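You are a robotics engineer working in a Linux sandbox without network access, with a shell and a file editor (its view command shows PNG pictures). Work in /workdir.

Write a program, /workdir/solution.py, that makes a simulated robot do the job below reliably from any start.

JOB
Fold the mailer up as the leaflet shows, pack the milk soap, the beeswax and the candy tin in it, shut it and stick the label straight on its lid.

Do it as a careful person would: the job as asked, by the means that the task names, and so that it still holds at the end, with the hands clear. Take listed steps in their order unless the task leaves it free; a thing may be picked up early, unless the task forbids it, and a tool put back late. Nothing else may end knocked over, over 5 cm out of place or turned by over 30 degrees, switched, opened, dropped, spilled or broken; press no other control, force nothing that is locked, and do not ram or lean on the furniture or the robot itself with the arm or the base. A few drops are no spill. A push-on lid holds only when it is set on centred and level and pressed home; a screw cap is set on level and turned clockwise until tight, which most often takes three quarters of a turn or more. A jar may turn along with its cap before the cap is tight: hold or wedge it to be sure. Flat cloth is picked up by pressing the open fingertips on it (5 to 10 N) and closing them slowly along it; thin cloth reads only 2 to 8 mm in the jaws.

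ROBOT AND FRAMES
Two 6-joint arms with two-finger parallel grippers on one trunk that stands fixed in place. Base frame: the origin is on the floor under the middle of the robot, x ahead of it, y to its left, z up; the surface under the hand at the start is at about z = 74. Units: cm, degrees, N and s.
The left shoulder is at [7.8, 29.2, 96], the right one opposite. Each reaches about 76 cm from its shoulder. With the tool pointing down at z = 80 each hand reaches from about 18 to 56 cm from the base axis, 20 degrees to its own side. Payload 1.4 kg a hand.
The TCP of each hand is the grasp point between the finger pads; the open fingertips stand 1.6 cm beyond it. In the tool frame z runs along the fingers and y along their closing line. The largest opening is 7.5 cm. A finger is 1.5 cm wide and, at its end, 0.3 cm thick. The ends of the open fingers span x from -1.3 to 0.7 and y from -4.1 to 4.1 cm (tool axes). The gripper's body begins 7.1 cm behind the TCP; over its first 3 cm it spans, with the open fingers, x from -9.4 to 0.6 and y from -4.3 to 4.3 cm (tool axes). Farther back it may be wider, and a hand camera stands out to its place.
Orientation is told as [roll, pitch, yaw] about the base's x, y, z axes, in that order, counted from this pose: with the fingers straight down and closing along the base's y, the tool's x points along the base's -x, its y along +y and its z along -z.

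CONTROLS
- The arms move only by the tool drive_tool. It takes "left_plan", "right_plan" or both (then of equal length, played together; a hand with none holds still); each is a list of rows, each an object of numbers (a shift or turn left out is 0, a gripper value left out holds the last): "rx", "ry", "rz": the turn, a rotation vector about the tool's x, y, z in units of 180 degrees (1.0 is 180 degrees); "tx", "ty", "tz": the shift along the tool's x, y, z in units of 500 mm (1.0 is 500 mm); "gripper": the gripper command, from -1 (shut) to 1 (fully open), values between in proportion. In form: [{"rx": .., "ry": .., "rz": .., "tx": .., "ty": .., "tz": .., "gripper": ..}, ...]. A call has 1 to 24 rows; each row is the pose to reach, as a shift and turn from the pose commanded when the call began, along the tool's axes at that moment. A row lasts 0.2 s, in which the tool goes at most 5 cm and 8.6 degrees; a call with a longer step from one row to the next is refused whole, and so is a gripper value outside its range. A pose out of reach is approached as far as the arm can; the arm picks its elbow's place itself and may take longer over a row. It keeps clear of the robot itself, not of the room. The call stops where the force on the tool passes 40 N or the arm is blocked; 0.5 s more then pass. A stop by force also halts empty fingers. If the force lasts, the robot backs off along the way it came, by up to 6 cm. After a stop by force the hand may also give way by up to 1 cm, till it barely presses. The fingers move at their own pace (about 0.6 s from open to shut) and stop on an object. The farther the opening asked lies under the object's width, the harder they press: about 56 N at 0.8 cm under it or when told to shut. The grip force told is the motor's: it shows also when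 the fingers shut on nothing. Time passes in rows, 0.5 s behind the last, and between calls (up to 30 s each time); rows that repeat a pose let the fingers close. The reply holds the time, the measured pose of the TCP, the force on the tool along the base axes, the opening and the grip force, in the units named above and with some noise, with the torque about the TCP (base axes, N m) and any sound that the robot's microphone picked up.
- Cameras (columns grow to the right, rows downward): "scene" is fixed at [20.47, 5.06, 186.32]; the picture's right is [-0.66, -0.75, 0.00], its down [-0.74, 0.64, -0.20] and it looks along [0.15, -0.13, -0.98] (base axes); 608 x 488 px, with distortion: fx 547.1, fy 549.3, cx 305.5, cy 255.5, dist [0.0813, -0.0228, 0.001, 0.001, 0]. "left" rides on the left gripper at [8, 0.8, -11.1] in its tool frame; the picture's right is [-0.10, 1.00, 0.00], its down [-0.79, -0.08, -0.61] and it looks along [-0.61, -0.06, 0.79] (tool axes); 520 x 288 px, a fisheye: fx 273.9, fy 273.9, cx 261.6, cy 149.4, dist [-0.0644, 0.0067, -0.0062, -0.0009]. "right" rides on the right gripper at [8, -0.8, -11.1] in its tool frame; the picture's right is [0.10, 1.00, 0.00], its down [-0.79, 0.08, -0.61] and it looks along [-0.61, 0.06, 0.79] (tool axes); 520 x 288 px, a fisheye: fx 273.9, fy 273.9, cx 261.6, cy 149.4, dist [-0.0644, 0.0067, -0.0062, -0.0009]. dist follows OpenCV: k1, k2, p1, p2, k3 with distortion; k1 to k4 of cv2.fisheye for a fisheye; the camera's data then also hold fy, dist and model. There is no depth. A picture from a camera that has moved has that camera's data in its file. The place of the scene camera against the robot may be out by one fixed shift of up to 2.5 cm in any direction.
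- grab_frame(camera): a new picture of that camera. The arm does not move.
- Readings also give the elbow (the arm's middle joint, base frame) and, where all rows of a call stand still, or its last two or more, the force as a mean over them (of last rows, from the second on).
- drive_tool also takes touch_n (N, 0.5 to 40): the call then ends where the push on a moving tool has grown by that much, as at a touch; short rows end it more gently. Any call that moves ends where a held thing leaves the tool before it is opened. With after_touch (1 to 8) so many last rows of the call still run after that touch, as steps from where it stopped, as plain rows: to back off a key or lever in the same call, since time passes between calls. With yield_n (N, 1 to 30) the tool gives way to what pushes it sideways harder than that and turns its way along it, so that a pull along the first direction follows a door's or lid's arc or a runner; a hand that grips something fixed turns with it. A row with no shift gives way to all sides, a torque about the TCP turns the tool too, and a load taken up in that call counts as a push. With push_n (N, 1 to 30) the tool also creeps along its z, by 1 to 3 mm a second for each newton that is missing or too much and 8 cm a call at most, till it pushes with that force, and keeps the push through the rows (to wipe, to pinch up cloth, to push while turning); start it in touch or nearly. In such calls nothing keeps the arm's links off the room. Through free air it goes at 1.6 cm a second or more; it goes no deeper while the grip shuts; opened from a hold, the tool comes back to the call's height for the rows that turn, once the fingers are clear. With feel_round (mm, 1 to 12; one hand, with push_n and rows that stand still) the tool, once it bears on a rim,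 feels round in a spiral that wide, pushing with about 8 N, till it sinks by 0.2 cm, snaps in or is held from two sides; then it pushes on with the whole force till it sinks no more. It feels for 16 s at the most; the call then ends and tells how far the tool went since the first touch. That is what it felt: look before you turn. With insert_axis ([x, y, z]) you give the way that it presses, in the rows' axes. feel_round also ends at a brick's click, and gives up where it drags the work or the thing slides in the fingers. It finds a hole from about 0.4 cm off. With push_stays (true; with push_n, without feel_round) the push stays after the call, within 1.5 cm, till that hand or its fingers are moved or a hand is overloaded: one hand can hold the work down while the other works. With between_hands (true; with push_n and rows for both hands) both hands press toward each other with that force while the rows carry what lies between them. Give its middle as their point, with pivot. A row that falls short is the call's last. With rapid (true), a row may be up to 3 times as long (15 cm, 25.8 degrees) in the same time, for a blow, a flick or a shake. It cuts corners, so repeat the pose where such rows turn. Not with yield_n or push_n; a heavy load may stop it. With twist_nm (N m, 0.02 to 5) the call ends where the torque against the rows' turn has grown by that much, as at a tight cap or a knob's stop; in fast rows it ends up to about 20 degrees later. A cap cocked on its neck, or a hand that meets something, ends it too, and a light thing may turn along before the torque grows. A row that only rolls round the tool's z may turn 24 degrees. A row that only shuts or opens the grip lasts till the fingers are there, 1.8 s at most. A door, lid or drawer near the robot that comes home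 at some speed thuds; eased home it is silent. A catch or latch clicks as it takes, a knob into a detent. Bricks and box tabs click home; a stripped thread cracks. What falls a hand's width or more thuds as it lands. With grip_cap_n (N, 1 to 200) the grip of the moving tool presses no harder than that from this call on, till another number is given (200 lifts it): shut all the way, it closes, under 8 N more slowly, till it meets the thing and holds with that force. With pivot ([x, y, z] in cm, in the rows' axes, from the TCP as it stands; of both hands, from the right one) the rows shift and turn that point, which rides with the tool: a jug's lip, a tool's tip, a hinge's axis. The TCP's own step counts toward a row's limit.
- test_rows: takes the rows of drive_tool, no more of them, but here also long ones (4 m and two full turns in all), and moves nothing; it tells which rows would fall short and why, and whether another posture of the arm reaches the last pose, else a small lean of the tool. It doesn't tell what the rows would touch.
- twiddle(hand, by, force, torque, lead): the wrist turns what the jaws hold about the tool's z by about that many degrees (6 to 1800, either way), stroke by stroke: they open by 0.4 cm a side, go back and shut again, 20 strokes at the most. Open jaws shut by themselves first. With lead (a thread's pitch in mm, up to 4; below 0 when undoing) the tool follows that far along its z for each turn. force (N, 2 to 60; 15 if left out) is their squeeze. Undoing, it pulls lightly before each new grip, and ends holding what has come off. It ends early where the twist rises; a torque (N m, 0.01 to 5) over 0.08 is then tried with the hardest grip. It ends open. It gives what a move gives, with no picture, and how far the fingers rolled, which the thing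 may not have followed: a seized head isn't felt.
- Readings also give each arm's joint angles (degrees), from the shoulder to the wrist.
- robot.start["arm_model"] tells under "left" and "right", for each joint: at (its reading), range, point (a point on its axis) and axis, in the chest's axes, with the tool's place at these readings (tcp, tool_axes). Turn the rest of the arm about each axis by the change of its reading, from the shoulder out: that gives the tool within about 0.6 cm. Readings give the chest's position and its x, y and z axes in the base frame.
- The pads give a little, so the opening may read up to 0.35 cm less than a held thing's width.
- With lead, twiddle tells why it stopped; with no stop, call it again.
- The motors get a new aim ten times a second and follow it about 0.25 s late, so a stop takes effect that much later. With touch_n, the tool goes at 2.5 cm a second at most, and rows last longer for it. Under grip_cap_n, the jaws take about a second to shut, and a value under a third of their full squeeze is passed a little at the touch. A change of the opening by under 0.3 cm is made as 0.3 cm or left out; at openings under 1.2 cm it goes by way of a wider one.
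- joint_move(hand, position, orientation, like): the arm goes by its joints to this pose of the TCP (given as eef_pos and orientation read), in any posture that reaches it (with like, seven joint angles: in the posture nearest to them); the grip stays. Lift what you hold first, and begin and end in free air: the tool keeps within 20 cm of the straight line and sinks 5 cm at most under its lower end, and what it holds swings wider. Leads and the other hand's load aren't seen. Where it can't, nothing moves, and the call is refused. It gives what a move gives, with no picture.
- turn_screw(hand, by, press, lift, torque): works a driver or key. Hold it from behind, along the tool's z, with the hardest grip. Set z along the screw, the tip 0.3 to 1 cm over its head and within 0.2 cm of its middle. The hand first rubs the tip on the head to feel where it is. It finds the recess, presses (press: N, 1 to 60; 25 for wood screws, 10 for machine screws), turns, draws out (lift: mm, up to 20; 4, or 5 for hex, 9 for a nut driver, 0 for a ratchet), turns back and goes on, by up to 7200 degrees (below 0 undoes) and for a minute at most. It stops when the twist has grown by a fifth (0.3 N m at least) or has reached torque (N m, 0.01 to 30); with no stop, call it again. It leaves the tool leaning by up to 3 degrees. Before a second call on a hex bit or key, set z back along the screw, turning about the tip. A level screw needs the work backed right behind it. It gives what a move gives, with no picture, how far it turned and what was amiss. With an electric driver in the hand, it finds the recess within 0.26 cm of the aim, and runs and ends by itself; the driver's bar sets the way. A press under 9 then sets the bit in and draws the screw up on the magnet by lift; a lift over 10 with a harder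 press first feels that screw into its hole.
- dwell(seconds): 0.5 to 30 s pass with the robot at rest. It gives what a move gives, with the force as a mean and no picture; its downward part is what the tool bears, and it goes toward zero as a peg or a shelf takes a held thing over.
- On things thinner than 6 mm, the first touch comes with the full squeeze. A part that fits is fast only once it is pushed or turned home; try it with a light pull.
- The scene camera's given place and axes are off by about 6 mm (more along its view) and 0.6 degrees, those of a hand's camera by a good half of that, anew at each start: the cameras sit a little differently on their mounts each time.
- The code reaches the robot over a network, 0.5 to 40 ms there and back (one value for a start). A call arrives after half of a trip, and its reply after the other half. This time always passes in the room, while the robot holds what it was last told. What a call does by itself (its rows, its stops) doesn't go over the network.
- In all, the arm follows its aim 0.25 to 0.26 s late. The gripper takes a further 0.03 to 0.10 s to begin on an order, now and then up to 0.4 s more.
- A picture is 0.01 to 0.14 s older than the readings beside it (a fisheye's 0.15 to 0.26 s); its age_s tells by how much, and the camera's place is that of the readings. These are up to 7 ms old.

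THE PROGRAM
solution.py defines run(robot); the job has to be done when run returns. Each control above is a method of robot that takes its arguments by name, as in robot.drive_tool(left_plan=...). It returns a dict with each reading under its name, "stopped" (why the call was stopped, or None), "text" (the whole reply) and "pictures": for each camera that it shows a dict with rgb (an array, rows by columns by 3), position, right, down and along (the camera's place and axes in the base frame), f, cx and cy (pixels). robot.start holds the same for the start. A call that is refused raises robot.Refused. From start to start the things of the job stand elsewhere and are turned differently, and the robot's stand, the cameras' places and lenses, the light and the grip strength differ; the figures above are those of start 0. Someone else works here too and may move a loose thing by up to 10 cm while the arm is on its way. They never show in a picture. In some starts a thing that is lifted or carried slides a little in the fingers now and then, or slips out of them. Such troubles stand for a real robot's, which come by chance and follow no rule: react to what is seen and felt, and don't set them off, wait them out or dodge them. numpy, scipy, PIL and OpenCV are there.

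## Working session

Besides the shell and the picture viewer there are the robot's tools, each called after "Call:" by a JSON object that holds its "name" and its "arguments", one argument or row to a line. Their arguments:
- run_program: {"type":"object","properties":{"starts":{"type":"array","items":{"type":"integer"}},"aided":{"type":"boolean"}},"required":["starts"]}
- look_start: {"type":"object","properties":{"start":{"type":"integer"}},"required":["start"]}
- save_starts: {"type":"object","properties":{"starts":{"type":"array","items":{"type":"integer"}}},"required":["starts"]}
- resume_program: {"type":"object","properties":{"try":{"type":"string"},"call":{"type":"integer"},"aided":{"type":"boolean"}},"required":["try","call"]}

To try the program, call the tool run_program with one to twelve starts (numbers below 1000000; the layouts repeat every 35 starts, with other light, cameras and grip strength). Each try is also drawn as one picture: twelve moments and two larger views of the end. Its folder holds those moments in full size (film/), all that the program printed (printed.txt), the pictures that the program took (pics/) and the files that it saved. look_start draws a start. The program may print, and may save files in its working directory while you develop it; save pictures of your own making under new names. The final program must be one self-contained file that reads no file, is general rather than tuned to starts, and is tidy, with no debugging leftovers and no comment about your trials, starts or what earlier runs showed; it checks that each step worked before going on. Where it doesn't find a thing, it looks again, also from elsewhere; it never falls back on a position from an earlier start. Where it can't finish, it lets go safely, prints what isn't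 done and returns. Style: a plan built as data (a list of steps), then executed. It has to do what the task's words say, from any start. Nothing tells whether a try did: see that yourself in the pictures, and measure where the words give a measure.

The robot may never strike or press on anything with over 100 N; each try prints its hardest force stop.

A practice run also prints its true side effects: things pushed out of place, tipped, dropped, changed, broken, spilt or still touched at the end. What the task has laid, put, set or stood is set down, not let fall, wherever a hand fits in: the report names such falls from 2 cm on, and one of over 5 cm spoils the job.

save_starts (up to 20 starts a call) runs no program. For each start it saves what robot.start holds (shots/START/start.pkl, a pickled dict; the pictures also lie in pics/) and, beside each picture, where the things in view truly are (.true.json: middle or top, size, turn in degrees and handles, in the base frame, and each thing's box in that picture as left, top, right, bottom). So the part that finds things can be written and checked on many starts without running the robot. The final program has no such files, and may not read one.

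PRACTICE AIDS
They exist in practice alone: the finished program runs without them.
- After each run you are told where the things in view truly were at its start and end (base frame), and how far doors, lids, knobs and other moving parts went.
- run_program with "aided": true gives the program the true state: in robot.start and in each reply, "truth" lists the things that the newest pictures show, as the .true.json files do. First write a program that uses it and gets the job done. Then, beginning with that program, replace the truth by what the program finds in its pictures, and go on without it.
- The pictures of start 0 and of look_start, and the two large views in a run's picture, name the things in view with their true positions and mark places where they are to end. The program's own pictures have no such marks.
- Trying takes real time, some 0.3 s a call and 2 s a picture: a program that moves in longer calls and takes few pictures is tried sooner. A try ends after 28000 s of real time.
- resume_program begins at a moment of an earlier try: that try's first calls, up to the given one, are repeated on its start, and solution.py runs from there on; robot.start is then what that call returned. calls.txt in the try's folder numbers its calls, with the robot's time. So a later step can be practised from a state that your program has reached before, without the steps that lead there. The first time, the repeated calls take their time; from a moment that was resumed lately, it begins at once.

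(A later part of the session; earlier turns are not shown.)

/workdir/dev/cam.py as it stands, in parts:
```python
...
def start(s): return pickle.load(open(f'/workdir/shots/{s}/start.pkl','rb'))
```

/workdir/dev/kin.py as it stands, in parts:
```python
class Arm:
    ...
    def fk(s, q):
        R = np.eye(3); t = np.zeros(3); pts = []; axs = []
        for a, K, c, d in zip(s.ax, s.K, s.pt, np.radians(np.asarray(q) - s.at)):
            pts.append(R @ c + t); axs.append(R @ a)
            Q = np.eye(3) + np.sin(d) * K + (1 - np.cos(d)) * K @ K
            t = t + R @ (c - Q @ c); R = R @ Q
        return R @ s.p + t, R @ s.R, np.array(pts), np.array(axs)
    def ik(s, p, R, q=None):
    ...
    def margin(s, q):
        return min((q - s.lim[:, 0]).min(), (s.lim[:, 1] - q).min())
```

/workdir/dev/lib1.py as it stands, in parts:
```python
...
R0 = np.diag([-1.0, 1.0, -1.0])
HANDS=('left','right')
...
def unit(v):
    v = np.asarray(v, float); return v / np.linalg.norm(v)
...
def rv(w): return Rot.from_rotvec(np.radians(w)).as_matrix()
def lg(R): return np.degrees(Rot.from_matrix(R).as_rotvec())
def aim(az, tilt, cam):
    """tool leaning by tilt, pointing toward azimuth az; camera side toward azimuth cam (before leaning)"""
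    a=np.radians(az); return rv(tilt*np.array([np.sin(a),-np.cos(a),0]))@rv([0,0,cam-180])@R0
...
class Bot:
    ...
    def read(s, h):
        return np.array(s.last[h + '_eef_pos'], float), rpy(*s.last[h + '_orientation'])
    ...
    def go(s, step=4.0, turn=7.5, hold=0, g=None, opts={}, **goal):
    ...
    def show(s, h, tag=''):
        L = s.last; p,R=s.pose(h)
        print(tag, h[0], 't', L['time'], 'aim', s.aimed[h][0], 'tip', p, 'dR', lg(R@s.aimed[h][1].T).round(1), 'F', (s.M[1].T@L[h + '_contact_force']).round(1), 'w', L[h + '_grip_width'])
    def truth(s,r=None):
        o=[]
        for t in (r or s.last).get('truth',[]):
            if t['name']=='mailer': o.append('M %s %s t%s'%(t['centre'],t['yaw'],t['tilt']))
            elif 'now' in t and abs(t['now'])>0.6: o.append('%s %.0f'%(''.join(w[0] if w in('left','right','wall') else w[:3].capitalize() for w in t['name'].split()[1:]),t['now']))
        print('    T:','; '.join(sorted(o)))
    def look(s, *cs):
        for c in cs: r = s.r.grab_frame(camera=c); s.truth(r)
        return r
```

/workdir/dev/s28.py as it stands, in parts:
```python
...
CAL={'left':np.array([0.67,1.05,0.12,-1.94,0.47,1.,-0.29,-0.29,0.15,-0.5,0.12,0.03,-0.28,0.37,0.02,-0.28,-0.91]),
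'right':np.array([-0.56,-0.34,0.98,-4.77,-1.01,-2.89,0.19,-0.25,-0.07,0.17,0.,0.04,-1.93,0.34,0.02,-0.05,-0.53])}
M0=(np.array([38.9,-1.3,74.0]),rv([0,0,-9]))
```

```bash
cd /workdir/dev; cat flat.py; echo -----; cat calfit3.py; echo ----; cat e5.py; echo ----; cat e6.py; echo ---; cat dry.py; echo ---; cat mont.py; echo ---; cat cam.py
```

```text
exec(open('lib0.py').read()); exec(open('kin.py').read())
from cam import *
from scipy.ndimage import map_coordinates, gaussian_filter1d
from scipy.optimize import least_squares
HALF=[(29.0,0),(29.0,5.8),(28.85,6.55),(28.45,7.2),(27.8,7.6),(27.0,7.75),(23.15,7.75),(23.15,8.2),(22.4,8.2),(20.5,13.85),(17.2,13.85),(15.6,13.0),(14.2,11.75),(13.0,10.1),(12.45,8.4),(12.1,8.4),(12.1,9.1),(11.8,9.1),(11.8,11.9),(10.45,14.3),(6.3,14.3),(5.95,13.95),(5.75,14.0),(5.75,15.85),(5.35,15.85),(5.15,22.8),(4.15,22.8),(4.1,23.05),(1.9,23.05),(1.85,22.8),(-1.85,22.8),(-1.9,23.05),(-4.1,23.05),(-4.15,22.8),(-5.15,22.8),(-5.35,15.85),(-5.75,15.85),(-5.75,14.0),(-5.95,13.95),(-6.3,14.3),(-10.45,14.3),(-11.8,11.9),(-11.8,9.1),(-12.1,9.1),(-12.1,1.1)]
OUT=np.array(HALF+[(x,-y) for x,y in HALF[:0:-1]])
def samples(OUT):
    P=[];N=[];I=[]
    for i,(a,b) in enumerate(zip(OUT,np.roll(OUT,-1,0))):
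        L=np.linalg.norm(b-a)
        if L<0.9 or (a[0]==b[0]==-12.1 and a[1]*b[1]<0): continue
        n=max(1,int((L-0.4)/0.5)); t=(0.2+(np.arange(n)+.5)/n*(L-0.4))/L
        d=(b-a)/L
        for f in t: P.append([*(a+(b-a)*f),0]); N.append([d[1],-d[0],0]); I.append(i)
    return np.array(P),np.array(N),np.array(I)
SP,SN,SI=samples(OUT)
def moved(cam,x):
    Q=Rot.from_rotvec(x[3:6]).as_matrix(); c=dict(cam)
    c['position']=cam['position']+x[:3]
    for k in('right','down','along'): c[k]=Q@cam[k]
    return c
def fitcam(cam,c,R,radii=(30,20,12,6,4,3,3)):
    im=cam['rgb'].astype(np.float32); f=cv2.GaussianBlur(im[...,0]-im[...,1],(0,0),0.7); lum=im.max(2)
    P=SP@R.T+c; N=SN@R.T; x=np.zeros(6)
    for rad in radii:
        C=moved(cam,x); side=((C['position']-P)*N).sum(1)>0
        Q=P+np.where(side,-0.14,0.14)[:,None]*[0,0,1]
        uv=project(C,Q); T=np.cross([0,0,1],N); t=project(C,Q+0.05*T)-uv; t/=np.linalg.norm(t,axis=1)[:,None]
        n=np.c_[t[:,1],-t[:,0]]; n*=np.sign(((project(C,Q+0.05*N)-uv)*n).sum(1))[:,None]
        s=np.arange(-rad-3,rad+3.01,0.5); g=uv[:,None]+n[:,None]*s[None,:,None]
        v=map_coordinates(f,[g[...,1],g[...,0]],order=1,cval=np.nan); l=map_coordinates(lum,[g[...,1],g[...,0]],order=1)
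        d=np.nan_to_num(v[:,4:-8]-v[:,8:-4]); ok=(v[:,:-12]>8)&(v[:,12:]<-8)&(l[:,12:]>45); s=s[6:-6]
        k=np.argmax(d*ok*(1-0.3*np.abs(s)/rad),1); i=np.arange(len(k)); good=ok[i,k]&(k>0)&(k<len(s)-1)&(d[i,k]>12)&((Q-C['position'])@C['along']>0)
        k=np.clip(k,1,len(s)-2); a,b_,c_=d[i,k-1],d[i,k],d[i,k+1]
        off=s[k]+np.clip(0.25*(a-c_)/(a-2*b_+c_-1e-6),-.5,.5)
        tg=(uv+n*off[:,None])[good]; Qg=Q[good]; ng=n[good]
        res=lambda x:np.r_[((project(moved(cam,x),Qg)-tg)*ng).sum(1),x[:3]/1.0*rad/6,x[3:]/0.06*rad/6]
        r=least_squares(res,x,loss='cauchy',f_scale=max(0.4,rad/5)); x=r.x
    e=r.fun[:-6]
    return x,good,e,tg,uv
def mframe(m):
    return np.r_[m['centre'][:2],74.14],Rot.from_euler('z',m['yaw']+90,degrees=True).as_matrix()
if __name__=='__main__':
  for s in (28,27,2):
    m,am,log=pickle.load(open(f'../runs/006_start{s}/log.pkl','rb')); c,R=mframe(m); out=[]; ims=[]
    for h,L,cam in log[1:]:
        x,good,e,tg,uv=fitcam(cam,c,R)
        p=np.array(L[h+'_eef_pos']); Q=Rot.from_rotvec(x[3:]).as_matrix(); dp=cam['position']+x[:3]+Q@(p-cam['position'])-p
        if s==28: print(h,np.array(L[h+'_joint angles'])[[0,1,3,4,5,6]],good.sum(),(np.abs(e)<1).sum(),np.median(np.abs(e)).round(2),'dcam',x[:3],'dtcp',dp,'rot',np.degrees(x[3:]))
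        out.append((h,L,cam,x,(np.abs(e)<1).sum()))
    pickle.dump((m,am,out),open(f'cal{s}.pkl','wb'))
-----
exec(open('calfit.py').read().split('for s in')[0])
for s in (28,27,2):
  m,am,out=pickle.load(open(f'cal{s}.pkl','rb'))
  for h in ('left','right'):
    A=Arm(am[h]); D=[]; prev=None
    for hh,L,cam,x,n in out:
        if hh!=h: continue
        q=np.array(L[h+'_joint angles'])[A.idx]; p=np.array(L[h+'_eef_pos']); R=rpy(*L[h+'_orientation'])
        q,_=A.ik(p,R,q)
        cp,cR=camT(cam); tp,tR=camT(moved(cam,x))
        d=np.sign(q-prev) if prev is not None else q*0; prev=q
        if n>60: D.append((q,R.T@(cp-p),R.T@cR,tp,tR,grav(A,q),d))
    for mode in ('base','base+sag','base+link','base+dir','base+gain'):
        def res(x):
            r=[]
            for q,cp,cR,tp,tR,g,d in D:
                dq=x[:6].copy()
                if 'sag' in mode: dq+=x[18:24]*g
                if 'dir' in mode: dq+=x[18:24]*d
                if 'gain' in mode: dq+=x[18:24]*(q-[30,40,80,50,90,0])/100
                p,R,pts,axs=A.fk(q+dq)
                if 'link' in mode:
                    p=p+(pts[2]-pts[1])*x[18]/26+(pts[3]-pts[2])*x[19]/26
                W=Rot.from_rotvec([x[15],x[16],0],degrees=True).as_matrix(); p=W@(p-pts[0])+pts[0]+x[12:15]; R=W@R
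                P=p+R@(cp+x[6:9]); Q=R@Rot.from_rotvec(np.radians(x[9:12])).as_matrix()@cR
                E=Rot.from_matrix(Q@tR.T).as_rotvec()
                r.append(np.r_[P-tp+np.cross(E,p-P),np.degrees(E)*0.25])
            return np.r_[np.ravel(r),x[:6]*0.005,x[6:12]*0.1,x[12:18]*.02,x[18:]*0.05]
        r=least_squares(res,np.zeros(24)); e=r.fun[:len(D)*6].reshape(-1,6)
        x=r.x
        print(s,h[0],f'{mode:9s}','rms',np.sqrt((e**2).mean(0))*[1,1,1,4,4,4],'off',x[:6],'cam',x[6:12],'base',x[12:17],'ex',x[18:24] if mode!='base' else '')
----
def run(robot):
    b=Bot(robot,CAL,M0); b.look('scene')
    RL=aim(-90,20,160); RR=aim(90,20,180)
    b.go(left=([0,4,10],RL),right=([0,-26,10],RR),g={'left':-1,'right':-1})
    b.go(left=([0,4,1],RL)); b.go(step=1,left=([0,4,-4.5],RL)); b.show('left')
    for RR,g,push in ((aim(90,25,180),-1,2.5),(aim(90,15,90),-1,2.5),(aim(90,8,180),0,2.5)):
        off=RR@[0,1.875*(g+1)+0.15,0]*(g>-1); off*=np.sign(off[2]); print('off',off)
        P=lambda y,z:(np.array([0,y,z])+off,RR)
        b.go(right=P(-24,3),g=g); b.go(right=P(-24,-0.2)); b.show('right')
        b.go(step=0.7,right=P(-22.8+push,0)); b.show('right'); b.show('left'); b.truth()
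        for z in (0.5,1,1.5,2.2,3):
            b.go(step=0.5,right=P(-22.8+push,z)); b.show('right'); b.truth()
        b.look('right','scene')
        if any(t.get('now',0)>4 for t in b.last['truth']): break
----
def run(robot):
    b=Bot(robot,CAL,M0); b.look('scene')
    RL=aim(-100,35,80); RR=aim(0,10,-90)
    b.go(left=([4,3,10],RL),right=([-13,3,10],RR),g={'left':-1,'right':-1})
    b.go(left=([4,3,1],RL)); b.go(step=1,left=([4,3,-4.5],RL)); b.show('left')
    P=lambda x,z:(np.array([x,3,z]),RR)
    b.go(right=P(-13.3,3)); b.go(right=P(-13.3,-0.2)); b.show('right')
    b.go(step=0.7,right=P(-9.8,0)); b.show('right'); b.truth()
    b.go(step=0.5,right=[P(-9.8,2),P(-9,3.5)]); b.show('right'); b.truth(); b.look('right')
    for x,z in ((-8.5,3.5),(-6,4),(-4,4)):
        b.go(step=0.7,right=P(x,z),hold=2); b.show('right'); b.truth()
        b.go(step=1.5,right=P(-12,z-1),hold=2); b.truth()
    RR=aim(0,30,-90)
    b.go(right=P(-12,3))
    for x,z in ((-4,4),(-2.5,4),(-1.5,3),(-1,1.5)):
        b.go(step=0.7,right=[P(-6,4),P(x,z)],hold=2); b.show('right'); b.truth()
        b.go(step=1.5,right=[P(-6,4),P(-12,3)],hold=2); b.truth()
    b.last=robot.dwell(seconds=10); b.truth()
    b.look('right','scene')
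---
import sys,pickle,numpy as np
src=open('/workdir/solution.py').read(); G={}; exec(src,G)
rv,lg,rpy,Rot,R0=G['rv'],G['lg'],G['rpy'],G['Rot'],G['R0']
class Fake:
    class Refused(Exception): pass
    def __init__(s,st):
        s.start=st; s.L=dict(st); s.arm={h:G['Arm'](st['arm_model'][h]) for h in('left','right')}
        s.P={h:(np.array(st[h+'_eef_pos']),rpy(*st[h+'_orientation'])) for h in s.arm}
    def drive_tool(s,**a):
        L=dict(s.L); n=0
        for h,A in s.arm.items():
            if h+'_plan' in a:
                p0,Ra=s.P[h]; q=np.array(L[h+'_joint angles'])[A.idx]; n=len(a[h+'_plan'])
                for r in a[h+'_plan']:
                    p=p0+Ra@[r['tx'],r['ty'],r['tz']]*50; R=Ra@rv(np.array([r['rx'],r['ry'],r['rz']])*180); q,e=A.ik(p,R,q)
                    if 'gripper' in r: L[h+'_grip_width']=3.75*(r['gripper']+1)
                s.P[h]=(p,R); L[h+'_eef_pos']=list(p); L[h+'_orientation']=list(Rot.from_matrix(R@R0).as_euler('xyz',degrees=True)); L[h+'_joint angles']=list(np.insert(q,2,0))
        L['time']=round(L['time']+n*.2+.5,1); L['text']='time'; s.L=L; return L
    def grab_frame(s,camera): return s.L
    def dwell(s,seconds): return s.L
import builtins
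seen=[0]
def pr(*a,**k):
    if a and a[0]=='UNREACHABLE':
        seen[0]+=1
        if seen[0]%6==1: print(*a)
G['print']=pr
f=Fake(pickle.load(open(f'/workdir/shots/{sys.argv[1]}/start.pkl','rb'))); G['run'](f); print('dry ok, unreachable rows',seen[0],'time',f.L['time'])
---
import sys,cv2,numpy as np,glob,os
# mont.py run out cols scale names...
run,cols,sc=sys.argv[1],int(sys.argv[2]),float(sys.argv[3])
d=sorted(glob.glob(f'/workdir/runs/{run}*'))[-1]
fs=[]
for n in sys.argv[4:]:
    if ':' in n:
        a,b=n.split(':'); cam=''
        if ',' in b: b,cam=b.split(',')
        fs+=[f for f in sorted(glob.glob(d+f'/pics/*{cam}.png')) if int(a)<=int(os.path.basename(f).split('_')[0])<=int(b)]
    else: fs+=sorted(glob.glob(d+f'/pics/{n}*.png')) or sorted(glob.glob(d+f'/{n}*.png'))
ims=[]
for f in fs:
    i=cv2.imread(f); i=cv2.resize(i,None,fx=sc,fy=sc,interpolation=cv2.INTER_CUBIC if sc>1 else cv2.INTER_AREA)
    cv2.putText(i,os.path.basename(f)[:-4],(4,16),0,.55,(0,255,255),2); ims.append(i)
rows=[]
for k in range(0,len(ims),cols):
    r=ims[k:k+cols]; H=max(i.shape[0] for i in r)
    rows.append(np.hstack([np.pad(i,((0,H-i.shape[0]),(0,0),(0,0))) for i in r]))
W=max(r.shape[1] for r in rows)
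cv2.imwrite('/workdir/dev/v.jpg',np.vstack([np.pad(r,((0,0),(0,W-r.shape[1]),(0,0))) for r in rows]),[1,90])
---
import numpy as np, cv2, json, pickle
def project(cam,P):
    P=np.asarray(P,float); sh=P.shape[:-1]; d=P.reshape(-1,3)-np.asarray(cam['position'])
    x=d@np.asarray(cam['right']); y=d@np.asarray(cam['down']); z=d@np.asarray(cam['along'])
    k=cam['dist']
    if cam['model']=='fisheye':
        r=np.hypot(x,y)+1e-9; th=np.arctan2(r,z); t2=th*th
        s=th*(1+t2*(k[0]+t2*(k[1]+t2*(k[2]+t2*k[3]))))/r
        u,v=x*s,y*s
    else:
        x,y=x/z,y/z; r2=x*x+y*y; s=1+r2*(k[0]+r2*(k[1]+r2*k[4]))
        u=x*s+2*k[2]*x*y+k[3]*(r2+2*x*x); v=y*s+k[2]*(r2+2*y*y)+2*k[3]*x*y
    return np.stack([cam['f']*u+cam['cx'],cam['fy']*v+cam['cy']],-1).reshape(*sh,2)
def truth(s):
    T={}
    for c in ['scene','left','right']:
        for t in json.load(open(f'/workdir/shots/{s}/pics/000_{c}.true.json'))['things']: T[t['name']]=t
    return T
def start(s): return pickle.load(open(f'/workdir/shots/{s}/start.pkl','rb'))
```

View /workdir/start0/pics/000_scene.png

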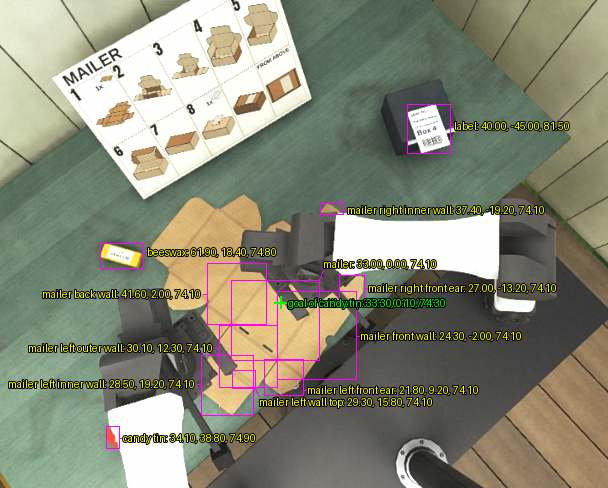

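View /workdir/dev/leaf.png

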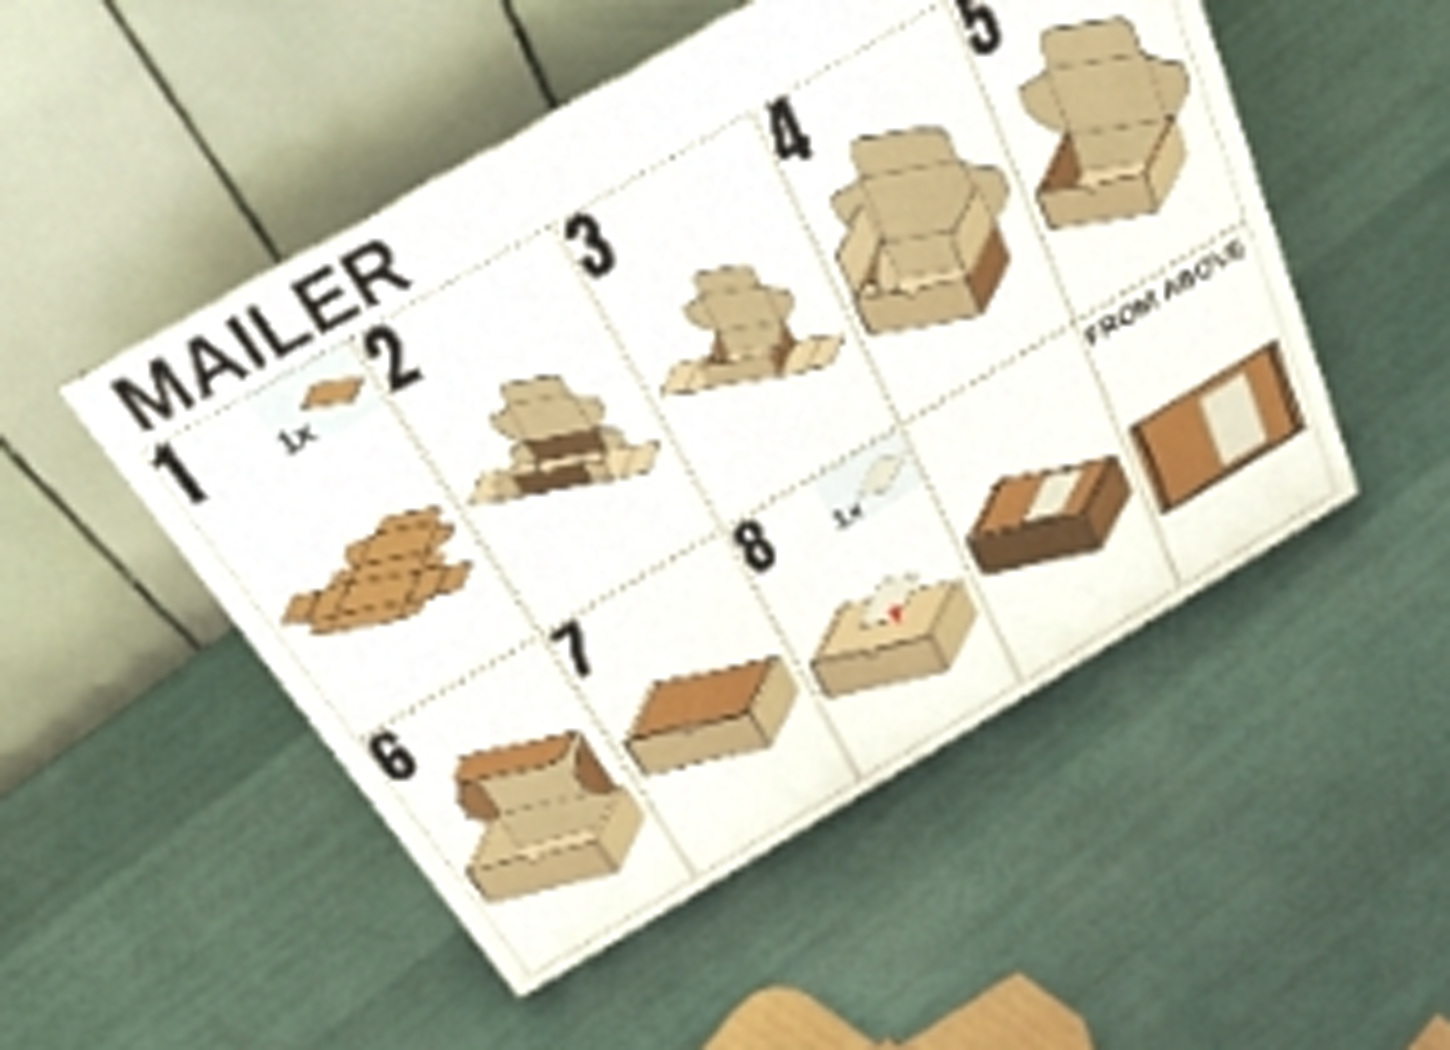

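```bash
cd /workdir/dev; python3 -c "
import pickle,re,collections,numpy as np
np.set_printoptions(precision=1,suppress=True)
C=collections.Counter()
for s in (28,27,2,8):
    L=pickle.load(open(f'../runs/012_start{s}/log.pkl','rb')); print(s,len(L),L[0][1])
    for P,g,r in L:
        for l in r.split('\n'): C[re.sub(r'-?[0-9.]+','#',l)]+=1
for k,v in C.most_common(30): print(v,k)
for P,g,r in L[:5]: print(P['left'][1],P['right'][1],r)
"
```

```text
28 372 -1
27 352 1
2 334 -1
8 359 1
840 left hand would fall short: row # (row #: the arm would meet the other arm; short by # cm and # degrees; another posture of the arm reaches the last pose)
818 right hand would fall short: row # (row #: the arm would meet the other arm; short by # cm and # degrees; another posture of the arm reaches the last pose)
293 every row is in reach
166 right hand would fall short: row # (row #: the arm would meet the robot's body; short by # cm and # degrees; no clear posture reaches the last pose from here)
159 left hand would fall short: row # (row #: the arm would meet the robot's body; short by # cm and # degrees; no clear posture reaches the last pose from here)
44 left hand would fall short: row # (row #: the arm would meet the robot's body; short by # cm and # degrees; no clear posture reaches the last pose from here; it does with the tool turned by [#, #, #] degrees about the base axes)
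44 right hand would fall short: row # (row #: the arm would meet the robot's body; short by # cm and # degrees; no clear posture reaches the last pose from here; it does with the tool turned by [#, #, #] degrees about the base axes)
6 left hand would fall short: row #, # (row #: the arm would meet the robot's body; short by # cm and # degrees; no clear posture reaches the last pose from here; it does with the tool turned by [#, #, #] degrees about the base axes)
5 right hand would fall short: row #, # (row #: the arm would meet the robot's body; short by # cm and # degrees; no clear posture reaches the last pose from here; it does with the tool turned by [#, #, #] degrees about the base axes)
1 right hand would fall short: row # (row #: the arm would meet the robot's body; short by # cm and # degrees; another posture of the arm reaches the last pose)
[47.2 -3.9 81.4] [42.   2.3 84.6] left hand would fall short: row 2 (row 2: the arm would meet the other arm; short by 10.9 cm and 0.0 degrees; another posture of the arm reaches the last pose)
right hand would fall short: row 2 (row 2: the arm would meet the other arm; short by 11.0 cm and 0.0 degrees; another posture of the arm reaches the last pose)
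[46.7 -2.3 79.2] [30.4  2.6 77.2] every row is in reach
[33.5 -0.8 78.2] [39.8  2.9 85.1] left hand would fall short: row 2 (row 2: the arm would meet the other arm; short by 3.7 cm and 0.0 degrees; another posture of the arm reaches the last pose)
right hand would fall short: row 2 (row 2: the arm would meet the other arm; short by 3.8 cm and 0.0 degrees; another posture of the arm reaches the last pose)
[16.8 20.2 78.1] [ 14.4 -18.3  77.8] left hand would fall short: row 2 (row 2: the arm would meet the robot's body; short by 10.9 cm and 0.0 degrees; no clear posture reaches the last pose from here)
right hand would fall short: row 2 (row 2: the arm would meet the robot's body; short by 8.4 cm and 0.0 degrees; no clear posture reaches the last pose from here)
[32.8 -3.3 85.8] [39.4  3.8 81.5] every row is in reach
```

```bash
cd /workdir/dev; cat > colfit.py <<'E'
exec(open('lib1.py').read()); exec(open('kin.py').read())
import re
from scipy.optimize import minimize
def links(A,q):
    p,R,pts,ax=A.fk(q)
    def fr(z,y): z=unit(z); y=unit(y-z*(y@z)); return np.stack([np.cross(y,z),y,z],1)
    return p,R,pts,ax
D=[];B=[]
for s in (28,27,2,8):
    st=pickle.load(open(f'../shots/{s}/start.pkl','rb')); A={h:Arm(st['arm_model'][h]) for h in HANDS}
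    for P,g,r in pickle.load(open(f'../runs/012_start{s}/log.pkl','rb')):
        if 'row 1' in r: continue
        sh={h:re.search(h+r' hand would fall short: row 2 \(row 2: the arm would meet the (\w+).*?short by ([0-9.]+) cm',r) for h in HANDS}
        def Q(h,d):
            s0,e,R=P[h]; p=e+unit(s0-e)*d
            q,_=A[h].ik(np.array([35,32 if h=='left' else -32,92.]),R0)
            for f in np.linspace(.25,1,4): q,er=A[h].ik(p,R0@rv(lg(R0.T@R)*f),q)
            return (A[h].fk(q),q) if er<.05 else None
        kinds={h:(m.group(1) if m else None) for h,m in sh.items()}
        if 'robot' in kinds.values():
            for h in HANDS:
                if kinds[h]=='robot': B.append((h,Q(h,float(sh[h].group(2))),g,1))
                elif kinds[h] is None: B.append((h,Q(h,0),g,0))
        elif 'other' in kinds.values():
            D.append((Q('left',float(sh['left'].group(2)) if sh['left'] else 0),Q('right',float(sh['right'].group(2)) if sh['right'] else 0),g,1))
        else:
            D.append((Q('left',0),Q('right',0),g,0))
            for h in HANDS: B.append((h,Q(h,0),g,0))
D=[d for d in D if d[0] and d[1]]; B=[b for b in B if b[1]]
pickle.dump((D,B),open('col.pkl','wb')); print(len(D),len(B))
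E
python3 colfit.py; python3 -c "import torch" ; python3 -c "import numba"; python3 -c "import matplotlib; print(matplotlib.__version__)"; which gcc cc; python3 -c "import mujoco"
```

```text
1097 1089Traceback (most recent call last):
  File "<string>", line 1, in <module>
    import torch
ModuleNotFoundError: No module named 'torch'
Traceback (most recent call last):
  File "<string>", line 1, in <module>
    import numba
ModuleNotFoundError: No module named 'numba'
Traceback (most recent call last):
  File "<string>", line 1, in <module>
    import matplotlib; print(matplotlib.__version__)
    ^^^^^^^^^^^^^^^^^
ModuleNotFoundError: No module named 'matplotlib'
which: no gcc in (/usr/local/sbin:/usr/local/bin:/usr/sbin:/usr/bin:/sbin:/bin)
which: no cc in (/usr/local/sbin:/usr/local/bin:/usr/sbin:/usr/bin:/sbin:/bin)
```

```bash
cd /workdir/dev; cat > colfit2.py <<'E'
exec(open('lib1.py').read())
from scipy.optimize import minimize
D,B=pickle.load(open('col.pkl','rb'))
def fr(z,y): z=unit(z); y=unit(y-z*(y@z)); return np.stack([np.cross(y,z),y,z],1)
def frames(o,h):
    (p,R,pts,ax),q=o; sg=1 if h=='left' else -1
    M=np.diag([1,sg,1.])
    y=ax[3]; z4=np.cross(ax[4],y)   # link 4: y=pitch axis
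    zt=R[:,2]
    # wrist-yaw axis point closest to the roll axis
    c0=p+R@[-4.45,0,-16.63]
    a4=ax[4]*sg
    F5=np.stack([a4,np.cross(zt,a4),zt],1)
    F4=np.stack([a4,y,np.cross(a4,y)],1)
    F3=fr(pts[3]-pts[2],y)
    return np.array([p,p,c0,c0,pts[2]]),np.array([R@M,R@M,F5,F4,F3])
for h,o in zip(HANDS,D[0][:2]):
    O,F=frames(o,h); p,R,pts,ax=o[0]
    print(h,o[1],'pitch pt in F4',F[3].T@(pts[3]-O[3]),'yaw pt',F[3].T@(pts[4]-O[3]),'ztool in F4',F[3].T@R[:,2],'pitch in F3',F[4].T@(pts[3]-O[4]),F[4][:,0], ax[3])
E
python3 colfit2.py
```

```text
left [ 55.2   28.89  97.24  53.22  89.17 -72.55] pitch pt in F4 [-0.01  0.05  7.4 ] yaw pt [3.94 0.05 0.  ] ztool in F4 [ 0.   -0.01 -1.  ] pitch in F3 [-0.   -0.   25.23] [-0.22  0.31 -0.92] [ 0.82  0.57 -0.  ]
right [31.66 44.4  96.14 36.73 62.66 60.48] pitch pt in F4 [-0.02  0.04  7.43] yaw pt [3.93 0.04 0.02] ztool in F4 [-0.    0.46 -0.89] pitch in F3 [ 0.   -0.   25.23] [-0.51 -0.31 -0.8 ] [-0.52  0.85  0.  ]
```

```bash
cd /workdir/dev; cat > colfit3.py <<'E'
exec(open('colfit2.py').read().split('for h,o in')[0])
# capsules: frame, a, b, r ; finger ones are mirrored and move with the opening
C=[(0,[0,.3,1.2],[0,1.5,-5],.6),(0,[0,.3,1.2],[-7,1.5,-5],.6),(0,[-8,1.5,-6],[0,1.5,-6],1.2),
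 (1,[-4.45,0,-9],[-4.45,0,-14],3.5),(1,[-4.45,-4,-8],[-4.45,4,-8],2),(1,[8,.8,-11.1],[0,0,-10],2.),(1,[8,-.5,-11.1],[8,2,-11.1],2),
 (2,[0,0,0],[0,0,4],3.),(3,[3,0,0],[6,0,0],3.),(3,[0,-2,7.4],[0,2,7.4],3.),(4,[0,0,0],[0,0,25],3.)]
fi=np.array([c[0] for c in C]); x0=np.array([c[1]+c[2]+[c[3]] for c in C],float)
OL,FL=map(np.array,zip(*[frames(d[0],'left') for d in D])); OR,FR=map(np.array,zip(*[frames(d[1],'right') for d in D]))
G=np.array([d[2] for d in D]); Y=np.array([d[3] for d in D])
def world(x,O,F,G):
    n=len(G); w=(G+1)*1.875
    X=np.repeat(x[None,:,:6].reshape(1,-1,2,3),n,0); f=fi==0
    X[:,f,:,1]+=w[:,None,None]; X=np.concatenate([X,X[:,f]*[1,-1,1]],1); k=np.r_[fi,fi[f]]
    return np.einsum('nkij,nkej->nkei',F[:,k],X)+O[:,k,None],np.r_[x[:,6],x[f,6]]
def segd(A,B):
    p,d1=A[...,0,:],A[...,1,:]-A[...,0,:]; q,d2=B[...,0,:],B[...,1,:]-B[...,0,:]; r=p-q
    dot=lambda a,b:(a*b).sum(-1)
    a,e,f,c,b=dot(d1,d1)+1e-9,dot(d2,d2)+1e-9,dot(d2,r),dot(d1,r),dot(d1,d2)
    s=np.clip((b*f-c*e)/(a*e-b*b+1e-9),0,1); t=np.clip((b*s+f)/e,0,1); s=np.clip((b*t-c)/a,0,1)
    v=r+d1*s[...,None]-d2*t[...,None]; return np.linalg.norm(v,axis=-1),s,t,v
def ev(x):
    A,r=world(x,OL,FL,G); B_,_=world(x,OR,FR,G); d,s,t,v=segd(A[:,:,None],B_[:,None]); dd=d-r[:,None]-r[None]
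    return dd,d,s,t,v
src=np.r_[np.arange(len(C)),np.where(fi==0)[0]]; mir=np.arange(len(src))>=len(C); kk=fi[src]
def loss(z,T):
    x=z.reshape(-1,7); dd,d,s,t,v=ev(x); m=dd.min((1,2),keepdims=True); W=np.exp(-(dd-m)/T); W/=W.sum((1,2),keepdims=True)
    e=m[:,0,0]; e=np.where(Y==1,e,np.minimum(e,0)); L=np.sqrt(e*e+.04).sum(); ge=e/np.sqrt(e*e+.04); W=W*ge[:,None,None]
    u=v/d[...,None]*W[...,None]; g=np.zeros((len(src),7))
    for F,uu,ss,ax in ((FL,u,s,2),(FR,-u,t,1)):
        for j,wt in enumerate((1-ss,ss)):
            g[:,3*j:3*j+3]+=np.einsum('nkij,nki->kj',F[:,kk],(uu*wt[...,None]).sum(ax))
        g[:,6]-=W.sum((0,ax))
    g[mir]*=[1,-1,1,1,-1,1,1]; o=np.zeros_like(x); np.add.at(o,src,g)
    return L,o+.3*(x-x0)
x=x0.copy(); x[:,6]+=.5; m=0;v=0
for i in range(400):
    L,g=loss(x.ravel(),.5*(1-i/400)+.03); m=.9*m+.1*g; v=.99*v+.01*g*g; x-=.08*(1-i/420)*m/(np.sqrt(v/(1-.99**(i+1)))+1e-6)
    if i%100==0: print(i,L)
dd=ev(x)[0]; e=dd.min((1,2)); print('contact',np.percentile(e[Y==1],[1,5,25,50,75,95,99]),'free',np.percentile(e[Y==0],[0,1,5]))
am=dd.reshape(len(e),-1).argmin(1)[Y==1]; cnt=np.bincount(np.r_[src[am//len(src)],src[am%len(src)]],minlength=len(C))
for f,r,c in zip(fi,x,cnt): print(f,r,c)
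np.save('caps.npy',np.c_[fi,x])
E
time python3 colfit3.py
```

```text
Traceback (most recent call last):
  File "/workdir/dev/colfit3.py", line 36, in <module>
    L,g=loss(x.ravel(),.5*(1-i/400)+.03); m=.9*m+.1*g; v=.99*v+.01*g*g; x-=.08*(1-i/420)*m/(np.sqrt(v/(1-.99**(i+1)))+1e-6)
        ~~~~^^^^^^^^^^^^^^^^^^^^^^^^^^^^
  File "/workdir/dev/colfit3.py", line 25, in loss
    x=z.reshape(-1,7); dd,d,s,t,v=ev(x); m=dd.min((1,2),keepdims=True); W=np.exp(-(dd-m)/T); W/=W.sum((1,2),keepdims=True)
                                  ~~^^^
  File "/workdir/dev/colfit3.py", line 21, in ev
    A,r=world(x,OL,FL,G); B_,_=world(x,OR,FR,G); d,s,t,v=segd(A[:,:,None],B_[:,None]); dd=d-r[:,None]-r[None]
        ~~~~~^^^^^^^^^^^
  File "/workdir/dev/colfit3.py", line 12, in world
    X[:,f,:,1]+=w[:,None,None]; X=np.concatenate([X,X[:,f]*[1,-1,1]],1); k=np.r_[fi,fi[f]]
    ^^^^^^^^^^^^^^^^^^^^^^^^^^
ValueError: operands could not be broadcast together with shapes (3,1097,2) (1097,1,1) (3,1097,2) 

real	0m1.226s
user	0m0.944s
sys	0m0.103s
```

```bash
cd /workdir/dev; sed -i 's/X\[:,f,:,1\]+=w\[:,None,None\]/X[:,:f.sum(),:,1]+=w[:,None,None]/' colfit3.py; time python3 colfit3.py
```

```text
0 2498.7481835729395
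100 552.5773536571062
200 450.87986360270486
300 435.14937188505013
contact [-0.95 -0.53 -0.17  0.01  0.3   1.13  1.66] free [-1.18 -0.99 -0.29]
0 [-6.01  4.33  5.36  4.24  4.15 -7.82  0.15] 293
0 [  5.54   1.31   1.05 -12.61   1.62  -4.05   0.12] 362
0 [-10.93   3.8   -4.4    1.69   0.37  -8.43   0.14] 280
1 [ -3.85   1.19 -11.62  -4.82  -0.06 -13.81   0.28] 25
1 [-10.22  -4.89  -8.57  -6.59   4.5  -10.85   0.24] 141
1 [  8.04   1.03 -13.92  -0.61   0.52 -11.05   0.02] 33
1 [  8.26   1.21 -11.18   9.67  -1.11 -12.19   0.37] 50
2 [ 0.8   2.58  0.08 -0.08 -2.68  1.29  0.36] 48
3 [ 8.46  0.11  2.98  8.72  0.09 -0.84  1.62] 357
3 [ 2.22 -3.95  5.97  0.15  3.94  6.13  0.12] 31
4 [ 3.93 -2.29  1.61 -3.45  4.09 28.35  0.24] 48
real	0m32.508s
user	0m25.025s
sys	0m3.363s
```

```bash
cd /workdir/dev; python3 - <<'E'
s=open('colfit3.py').read()
a=s.index('C=[('); b=s.index('fi=np.array')
s=s[:a]+'''C=[(0,[-6,4,5],[4,4,-7.8],.3),(0,[5.5,1.3,1],[-12,1.6,-4],.3),(0,[-11,3.8,-4.4],[1.7,.4,-8.4],.3),(0,[-3,1,5],[5,1,0],.3),(0,[-4,3,4],[-12,3,-4],.3),(0,[5,3,0],[-2,4,-10],.3),
 (1,[-4.45,0,-9],[-4.45,0,-14],2.5),(1,[-9,-4,-8],[-9,4,-8],1),(1,[0,-4,-10],[0,4,-10],1),(1,[8,.8,-12],[0,0,-11],.7),(1,[8.5,-.5,-11.5],[8.5,2,-11.5],1),
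 (2,[0,2,0],[0,-2,1],1.),(3,[8,0,3],[8,0,-1],1.5),(3,[7,-2,0],[7,2,0],1.5),(3,[1,-3,6.5],[1,3,6.5],1.5),(4,[0,0,0],[0,0,25],2.)]
'''+s[b:]
s=s.replace("x[:,6]+=.5","x[:,6]+=0").replace("if i%100==0","x[:,6]=np.maximum(x[:,6],0)\n    if i%100==0")
open('colfit4.py','w').write(s)
E
time python3 colfit4.py
```

```text
0 1302.0069779892233
100 287.6688481349719
200 263.38330989815415
300 254.81725465749795
contact [-0.24 -0.13 -0.06 -0.01  0.08  0.31  0.6 ] free [-0.23 -0.2  -0.11]
0 [-6.69  6.64  6.66  4.71  4.57 -9.42  0.08] 234
0 [  6.21   0.82  -0.07 -14.54  -0.55  -3.06   0.06] 261
0 [-12.31   3.55  -4.21   3.08  -1.88  -8.78   0.06] 235
0 [-3.64  2.28  5.88  5.94  2.13  0.79  0.04] 98
0 [ -4.16   3.72   6.31 -15.67   4.47  -6.71   0.08] 246
0 [  4.43   3.39   1.21  -4.53   3.41 -11.84   0.05] 149
1 [ -3.01  -0.92 -10.64  -4.53   0.08 -14.05   0.11] 24
1 [-9.58 -4.41 -9.63 -7.96  5.08 -7.66  0.05] 74
1 [  0.34  -5.96  -9.75  -0.44   4.37 -11.19   0.04] 39
1 [  8.38   1.01 -12.35  -0.97  -0.62 -12.46   0.03] 27
1 [  9.36  -1.85 -13.09   9.67   1.68  -9.46   0.18] 34
2 [ 1.55  4.43 -1.6  -0.04 -4.97  1.08  0.09] 41
3 [ 8.42  1.74  2.68  9.39 -0.48 -5.06  0.25] 111
3 [ 9.63 -4.21  0.28  7.73  3.46 -1.25  0.12] 85
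3 [ 2.6  -3.71  6.81  0.49  4.35  6.66  0.17] 10
4 [ 0.    0.05 -0.   -0.03  0.47 24.99  0.25] 0
real	1m16.112s
user	1m2.878s
sys	0m4.860s
```

```bash
cd /workdir/dev; python3 - <<'E'
s=open('colfit3.py').read()
s=s.replace("def world(","""k=Y==1; sh=np.array([0,.6,0])
OL=np.r_[OL[k]+sh,OL[k]-sh,OL[~k]]; OR=np.r_[OR[k]-sh,OR[k]+sh,OR[~k]]; FL=np.r_[FL[k],FL[k],FL[~k]]; FR=np.r_[FR[k],FR[k],FR[~k]]; G=np.r_[G[k],G[k],G[~k]]
Y=np.r_[np.ones(k.sum()),-np.ones(k.sum()),np.ones((~k).sum())]; NK=k.sum()
def world(""")
s=s.replace("e=np.where(Y==1,e,np.minimum(e,0)); L=np.sqrt(e*e+.04).sum(); ge=e/np.sqrt(e*e+.04)","L=np.logaddexp(0,-2*Y*e).sum(); ge=-2*Y/(1+np.exp(2*Y*e))")
s=s.replace("print('contact',np.percentile(e[Y==1],[1,5,25,50,75,95,99]),'free',np.percentile(e[Y==0],[0,1,5]))","print('contact',np.percentile((e[:NK]+e[NK:2*NK])/2,[1,5,25,50,75,95,99]),'free',np.percentile(e[2*NK:],[0,1,5]))")
s=s.replace("argmin(1)[Y==1]","argmin(1)[:NK]")
s=s.replace("(4,[0,0,0],[0,0,25],3.)]","(4,[0,0,0],[0,0,25],3.),(1,[-8,-3,-8],[-8,3,-8],1.5),(3,[7,-2,0],[7,2,0],2)]")
open('colfit5.py','w').write(s)
E
time python3 colfit5.py
```

```text
0 4585.841296975743
100 927.494666620302
200 798.6659469848557
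300 777.2651252855637
contact [-1.49 -1.07 -0.36  0.19  0.61  1.16  1.66] free [-2.91 -2.59 -1.26]
0 [ 0.82  0.42  0.56 -1.96  4.7  -5.74 -0.4 ] 77
0 [-0.88  1.55  2.07 -9.74  0.94 -5.31 -0.47] 114
0 [-8.65  4.06 -5.76 -1.62  0.24 -8.65 -0.32] 148
1 [ -3.06   0.81 -10.19  -6.69  -0.09 -14.77   0.87] 48
1 [-1.02 -3.69 -8.18 -5.28  2.21 -8.56 -0.27] 34
1 [  6.19  -0.25 -12.76  -0.38   0.09 -11.78  -0.45] 39
1 [  9.04   1.11 -13.08   9.99   0.63 -11.13   0.66] 97
2 [-1.17 -0.96  0.77 -1.35  0.85  1.11  2.34] 90
3 [ 6.96  0.24  2.49  7.07  0.17 -1.53  2.5 ] 459
3 [ 0.43 -3.84  5.71  0.96  3.88  6.81  1.01] 95
4 [ 3.21 -0.51  0.93 -3.81  3.56 27.    0.86] 47
1 [ -8.97  -3.93  -8.53  -9.02   2.47 -10.05  -0.01] 101
3 [ 7.31 -0.86 -0.01  7.56  0.58  0.04  2.23] 319
real	1m17.561s
user	0m58.542s
sys	0m5.237s
```

```bash
cd /workdir/dev; cat > geo.py <<'E'
CAPS=[(0,[0,.1,1.2],[0,1.6,-6],.45),(0,[0,.1,1.2],[-5.8,.8,-3.8],.45),(0,[-5.8,.8,-3.8],[-8.7,1.2,-5.5],.6),(0,[-8.3,1.,-6.3],[0,1.,-6.3],1.),
 (1,[-4.45,0,-10.5],[-4.45,0,-14],3.),(1,[-8,-3.3,-8.5],[-8,3.3,-8.5],1.2),(1,[-1,-3.3,-8.5],[-1,3.3,-8.5],1.2),(1,[0,0,-12],[8,.8,-12.5],1.),(1,[8.7,.8,-12],[8.7,.8,-11.9],2.),
 (2,[0,0,0],[0,0,1],3.),(3,[2,0,0],[7,0,0],3.2),(3,[0,-2.5,7.4],[0,2.5,7.4],2.8),(4,[0,0,0],[0,0,25],2.7)]
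CF=np.array([c[0] for c in CAPS]); CX=np.array([c[1:3] for c in CAPS],float); CR=np.array([c[3] for c in CAPS]); CR=np.r_[CR,CR[:4]]
def capsules(A,h,q,w):
    p,R,pts,ax=A.fk(q); sg=1 if h=='left' else -1; y=ax[3]; a=ax[4]*sg; z=R[:,2]; c=p+R@[-4.45,0,-16.63]; f=unit(pts[3]-pts[2])
    O=np.array([p,p,c,c,pts[2]]); T=R*[1,sg,1]
    F=np.array([T,T,np.c_[a,np.cross(z,a),z],np.c_[a,y,np.cross(a,y)],np.c_[np.cross(y,f),y,f]])
    X=CX.copy(); X[:4,:,1]+=w/2; X=np.r_[X,X[:4]*[1,-1,1]]; k=np.r_[CF,CF[:4]]
    return np.einsum('kij,kej->kei',F[k],X)+O[k,None]
def segd(A,B):
    p,d1=A[...,0,:],A[...,1,:]-A[...,0,:]; q,d2=B[...,0,:],B[...,1,:]-B[...,0,:]; r=p-q
    dot=lambda a,b:(a*b).sum(-1)
    a,e,f,c,b=dot(d1,d1)+1e-9,dot(d2,d2)+1e-9,dot(d2,r),dot(d1,r),dot(d1,d2)
    s=np.clip((b*f-c*e)/(a*e-b*b+1e-9),0,1); t=np.clip((b*s+f)/e,0,1); s=np.clip((b*t-c)/a,0,1)
    return np.linalg.norm(r+d1*s[...,None]-d2*t[...,None],axis=-1)
def gap(A,B): return (segd(A[:,None],B[None])-CR[:,None]-CR[None])
E
cat > colchk.py <<'E'
exec(open('lib1.py').read()); exec(open('kin.py').read()); exec(open('geo.py').read())
D,B=pickle.load(open('col.pkl','rb'))
class F:
    def __init__(s,o): s.o=o
    def fk(s,q): return s.o
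e=np.array([gap(capsules(F(d[0][0]),'left',0,3.75*(d[2]+1)),capsules(F(d[1][0]),'right',0,3.75*(d[2]+1))).min() for d in D]); Y=np.array([d[3] for d in D])
print('contact',np.percentile(e[Y==1],[0,1,5,25,50,75,95,99,100]),'free',np.percentile(e[Y==0],[0,1,5,25]))
# body: per contact sample, lowest-x points
P=[];L=[]
for h,o,g,y in B:
    c=capsules(F(o[0]),h,0,3.75*(g+1)); t=np.linspace(0,1,5)[None,:,None]; P.append((c[:,:1]*(1-t)+c[:,1:]*t).reshape(-1,3)); L.append(y)
P=np.array(P); L=np.array(L); r=np.repeat(CR,5)
from scipy.optimize import least_squares
def sd(x):
    d=np.stack([P[...,0]-x[0],np.abs(P[...,1])-x[1],P[...,2]-x[2],x[3]-P[...,2]],-1); o=np.linalg.norm(np.maximum(d,0),axis=-1)+np.minimum(d.max(-1),0)
    return (o-r).min(1)
for x0 in ([12,35,92,85],[12,35,92,70],[15,20,100,80]):
    res=least_squares(lambda x:np.where(L==1,sd(x),np.minimum(sd(x),0)),x0,loss='soft_l1'); print(res.x,res.cost,np.percentile(sd(res.x)[L==1],[0,5,25,50,75,95,100]),np.percentile(sd(res.x)[L==0],[0,1,5]))
E
python3 colchk.py
```

```text
contact [-4.36 -3.49 -2.48 -1.56 -0.88 -0.05  0.97  1.52  4.22] free [-5.76 -5.35 -4.64 -2.26]
[ 16.63  33.56  86.07 -45.57] 95.61155160316524 [-1.64 -0.87 -0.37  0.04  0.3   1.69  6.74] [-1.11 -0.33  0.34]
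[16.63 33.56 86.07 70.  ] 95.61153570517303 [-1.64 -0.87 -0.37  0.04  0.3   1.69  6.74] [-1.11 -0.33  0.34]
[16.62 31.6  86.16 33.61] 95.98202620760779 [-1.63 -0.86 -0.38  0.02  0.31  1.78  6.65] [-1.09 -0.35  0.34]
```

```bash
cd /workdir/dev
cat > dry.py <<'E'
import sys,pickle,numpy as np
src=open('/workdir/solution.py').read(); G={}; exec(src,G); exec(open('/workdir/dev/geo.py').read(),G)
rv,lg,rpy,Rot,R0=G['rv'],G['lg'],G['rpy'],G['Rot'],G['R0']
class Fake:
    class Refused(Exception): pass
    def __init__(s,st):
        s.start=st; s.L=dict(st); s.L['truth']=[]; s.arm={h:G['Arm'](st['arm_model'][h]) for h in('left','right')}; s.n=0
        s.P={h:(np.array(st[h+'_eef_pos']),rpy(*st[h+'_orientation'])) for h in s.arm}
    def drive_tool(s,**a):
        L=dict(s.L); n=max(len(a.get(h+'_plan',[])) for h in s.arm); P0=dict(s.P); s.n+=1; worst=[99,99,99,99]; who=None
        for i in range(n):
            C={}
            for h,A in s.arm.items():
                q=np.array(L[h+'_joint angles'])[A.idx]
                if h+'_plan' in a:
                    p0,Ra=P0[h]; r=a[h+'_plan'][i]
                    p=p0+Ra@[r['tx'],r['ty'],r['tz']]*50; R=Ra@rv(np.array([r['rx'],r['ry'],r['rz']])*180); q,e=A.ik(p,R,q)
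                    if np.linalg.norm(p-s.P[h][0])>5 or np.linalg.norm(lg(R.T@s.P[h][1]))>8.6: print('call',s.n,'STEP TOO LONG',h)
                    if 'gripper' in r: L[h+'_grip_width']=3.75*(r['gripper']+1)
                    s.P[h]=(p,R); L[h+'_eef_pos']=list(p); L[h+'_orientation']=list(Rot.from_matrix(R@R0).as_euler('xyz',degrees=True)); L[h+'_joint angles']=list(np.insert(q,2,0))
                    worst[2]=min(worst[2],A.margin(q))
                c=C[h]=G['capsules'](A,h,q,L[h+'_grip_width'])
                worst[1]=min(worst[1],(np.maximum(c[...,0]-16.6,c[...,2]-86)-G['CR'][:,None]).min())
                worst[3]=min(worst[3],(c[4:13,:,2]-74-G['CR'][4:13,None]).min())
            g=G['gap'](C['left'],C['right'])
            if g.min()<worst[0]: worst[0]=g.min(); who=np.unravel_index(g.argmin(),g.shape)
        if worst[0]<1 or worst[1]<1 or worst[2]<2 or worst[3]<0: print('call',s.n,'gap %.1f body %.1f margin %.0f table %.1f'%tuple(worst),[int(w) for w in who])
        L['time']=round(L['time']+n*.2+.5,1); L['text']='time'; s.L=L; return L
    def grab_frame(s,camera): return s.L
    def dwell(s,seconds): return s.L
seen=[0]
def pr(*a,**k):
    if a and a[0]=='UNREACHABLE':
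        seen[0]+=1
        if seen[0]%6==1: print('call',f.n+1,*a)
G['print']=pr
f=Fake(pickle.load(open(f'/workdir/shots/{sys.argv[1]}/start.pkl','rb'))); G['run'](f); print('dry ok, unreachable rows',seen[0],'time',f.L['time'],'calls',f.n)
E
cat > e8.py <<'E'
def run(robot):
    b=Bot(robot,CAL,M0); b.look('scene')
    RL=aim(-120,35,60); RR=aim(0,8,-90); y=-3.5
    b.go(left=([4,y,12],RL),right=([-15,y-8,12],RR),g={'left':-1,'right':0})
    b.go(left=([4,y,1],RL)); b.go(step=1,left=([4,y,-4.5],RL)); b.show('left')
    def P(x,z,R=None):
        R=RR if R is None else R
        off=R@[0,2.0,0]; off*=-np.sign(off[0]); return (np.array([x,y,z])+off,R)
    b.go(right=P(-13.3,3)); b.go(right=P(-13.3,0)); b.show('right')
    b.go(step=0.7,right=P(-9.6,0)); b.show('right'); b.truth()
    b.go(step=0.5,right=[P(-9.6,1.5)]); b.show('right'); b.truth()
    b.go(step=0.5,right=[P(-9,3.5)]); b.show('right'); b.truth(); b.look('right')
    for x,z in ((-8.5,3.5),(-6,4),(-4,4)):
        b.go(step=0.7,right=P(x,z),hold=2); b.show('right'); b.truth()
        b.go(step=1.5,right=P(-12,z-1),hold=2); b.truth()
    b.last=robot.dwell(seconds=10); b.truth()
    b.look('right','scene')
E
cat lib1.py kin.py s28.py e8.py > ../solution.py; python3 dry.py 28
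```

```text
call 1 UNREACHABLE left 1.6270120610426024 [ 35.91  68.05  23.94  88.    54.24 -93.95]
call 1 STEP TOO LONG left
call 1 gap 7.2 body 4.1 margin 0 table 16.2 [12, 10]
call 3 gap 6.7 body 4.1 margin 22 table -0.4 [12, 10]
call 4 gap 2.9 body 2.0 margin 40 table -0.4 [12, 10]
call 5 gap 5.8 body 2.2 margin 54 table -0.4 [12, 10]
call 6 gap 3.8 body 2.8 margin 53 table -0.4 [12, 10]
call 7 gap 2.5 body 5.8 margin 51 table -0.4 [12, 10]
call 8 gap 0.5 body 5.9 margin 47 table -0.4 [12, 10]
call 9 gap 0.2 body 6.8 margin 46 table -0.4 [12, 10]
call 10 gap 1.1 body 3.4 margin 47 table -0.4 [12, 10]
call 11 gap -1.5 body 4.1 margin 44 table -0.4 [12, 10]
call 12 gap -0.7 body 3.5 margin 45 table -0.4 [12, 10]
call 13 gap -2.6 body 4.1 margin 43 table -0.4 [12, 10]
call 14 gap -1.7 body 3.5 margin 44 table -0.4 [12, 10]
dry ok, unreachable rows 1 time 25.8 calls 14
```

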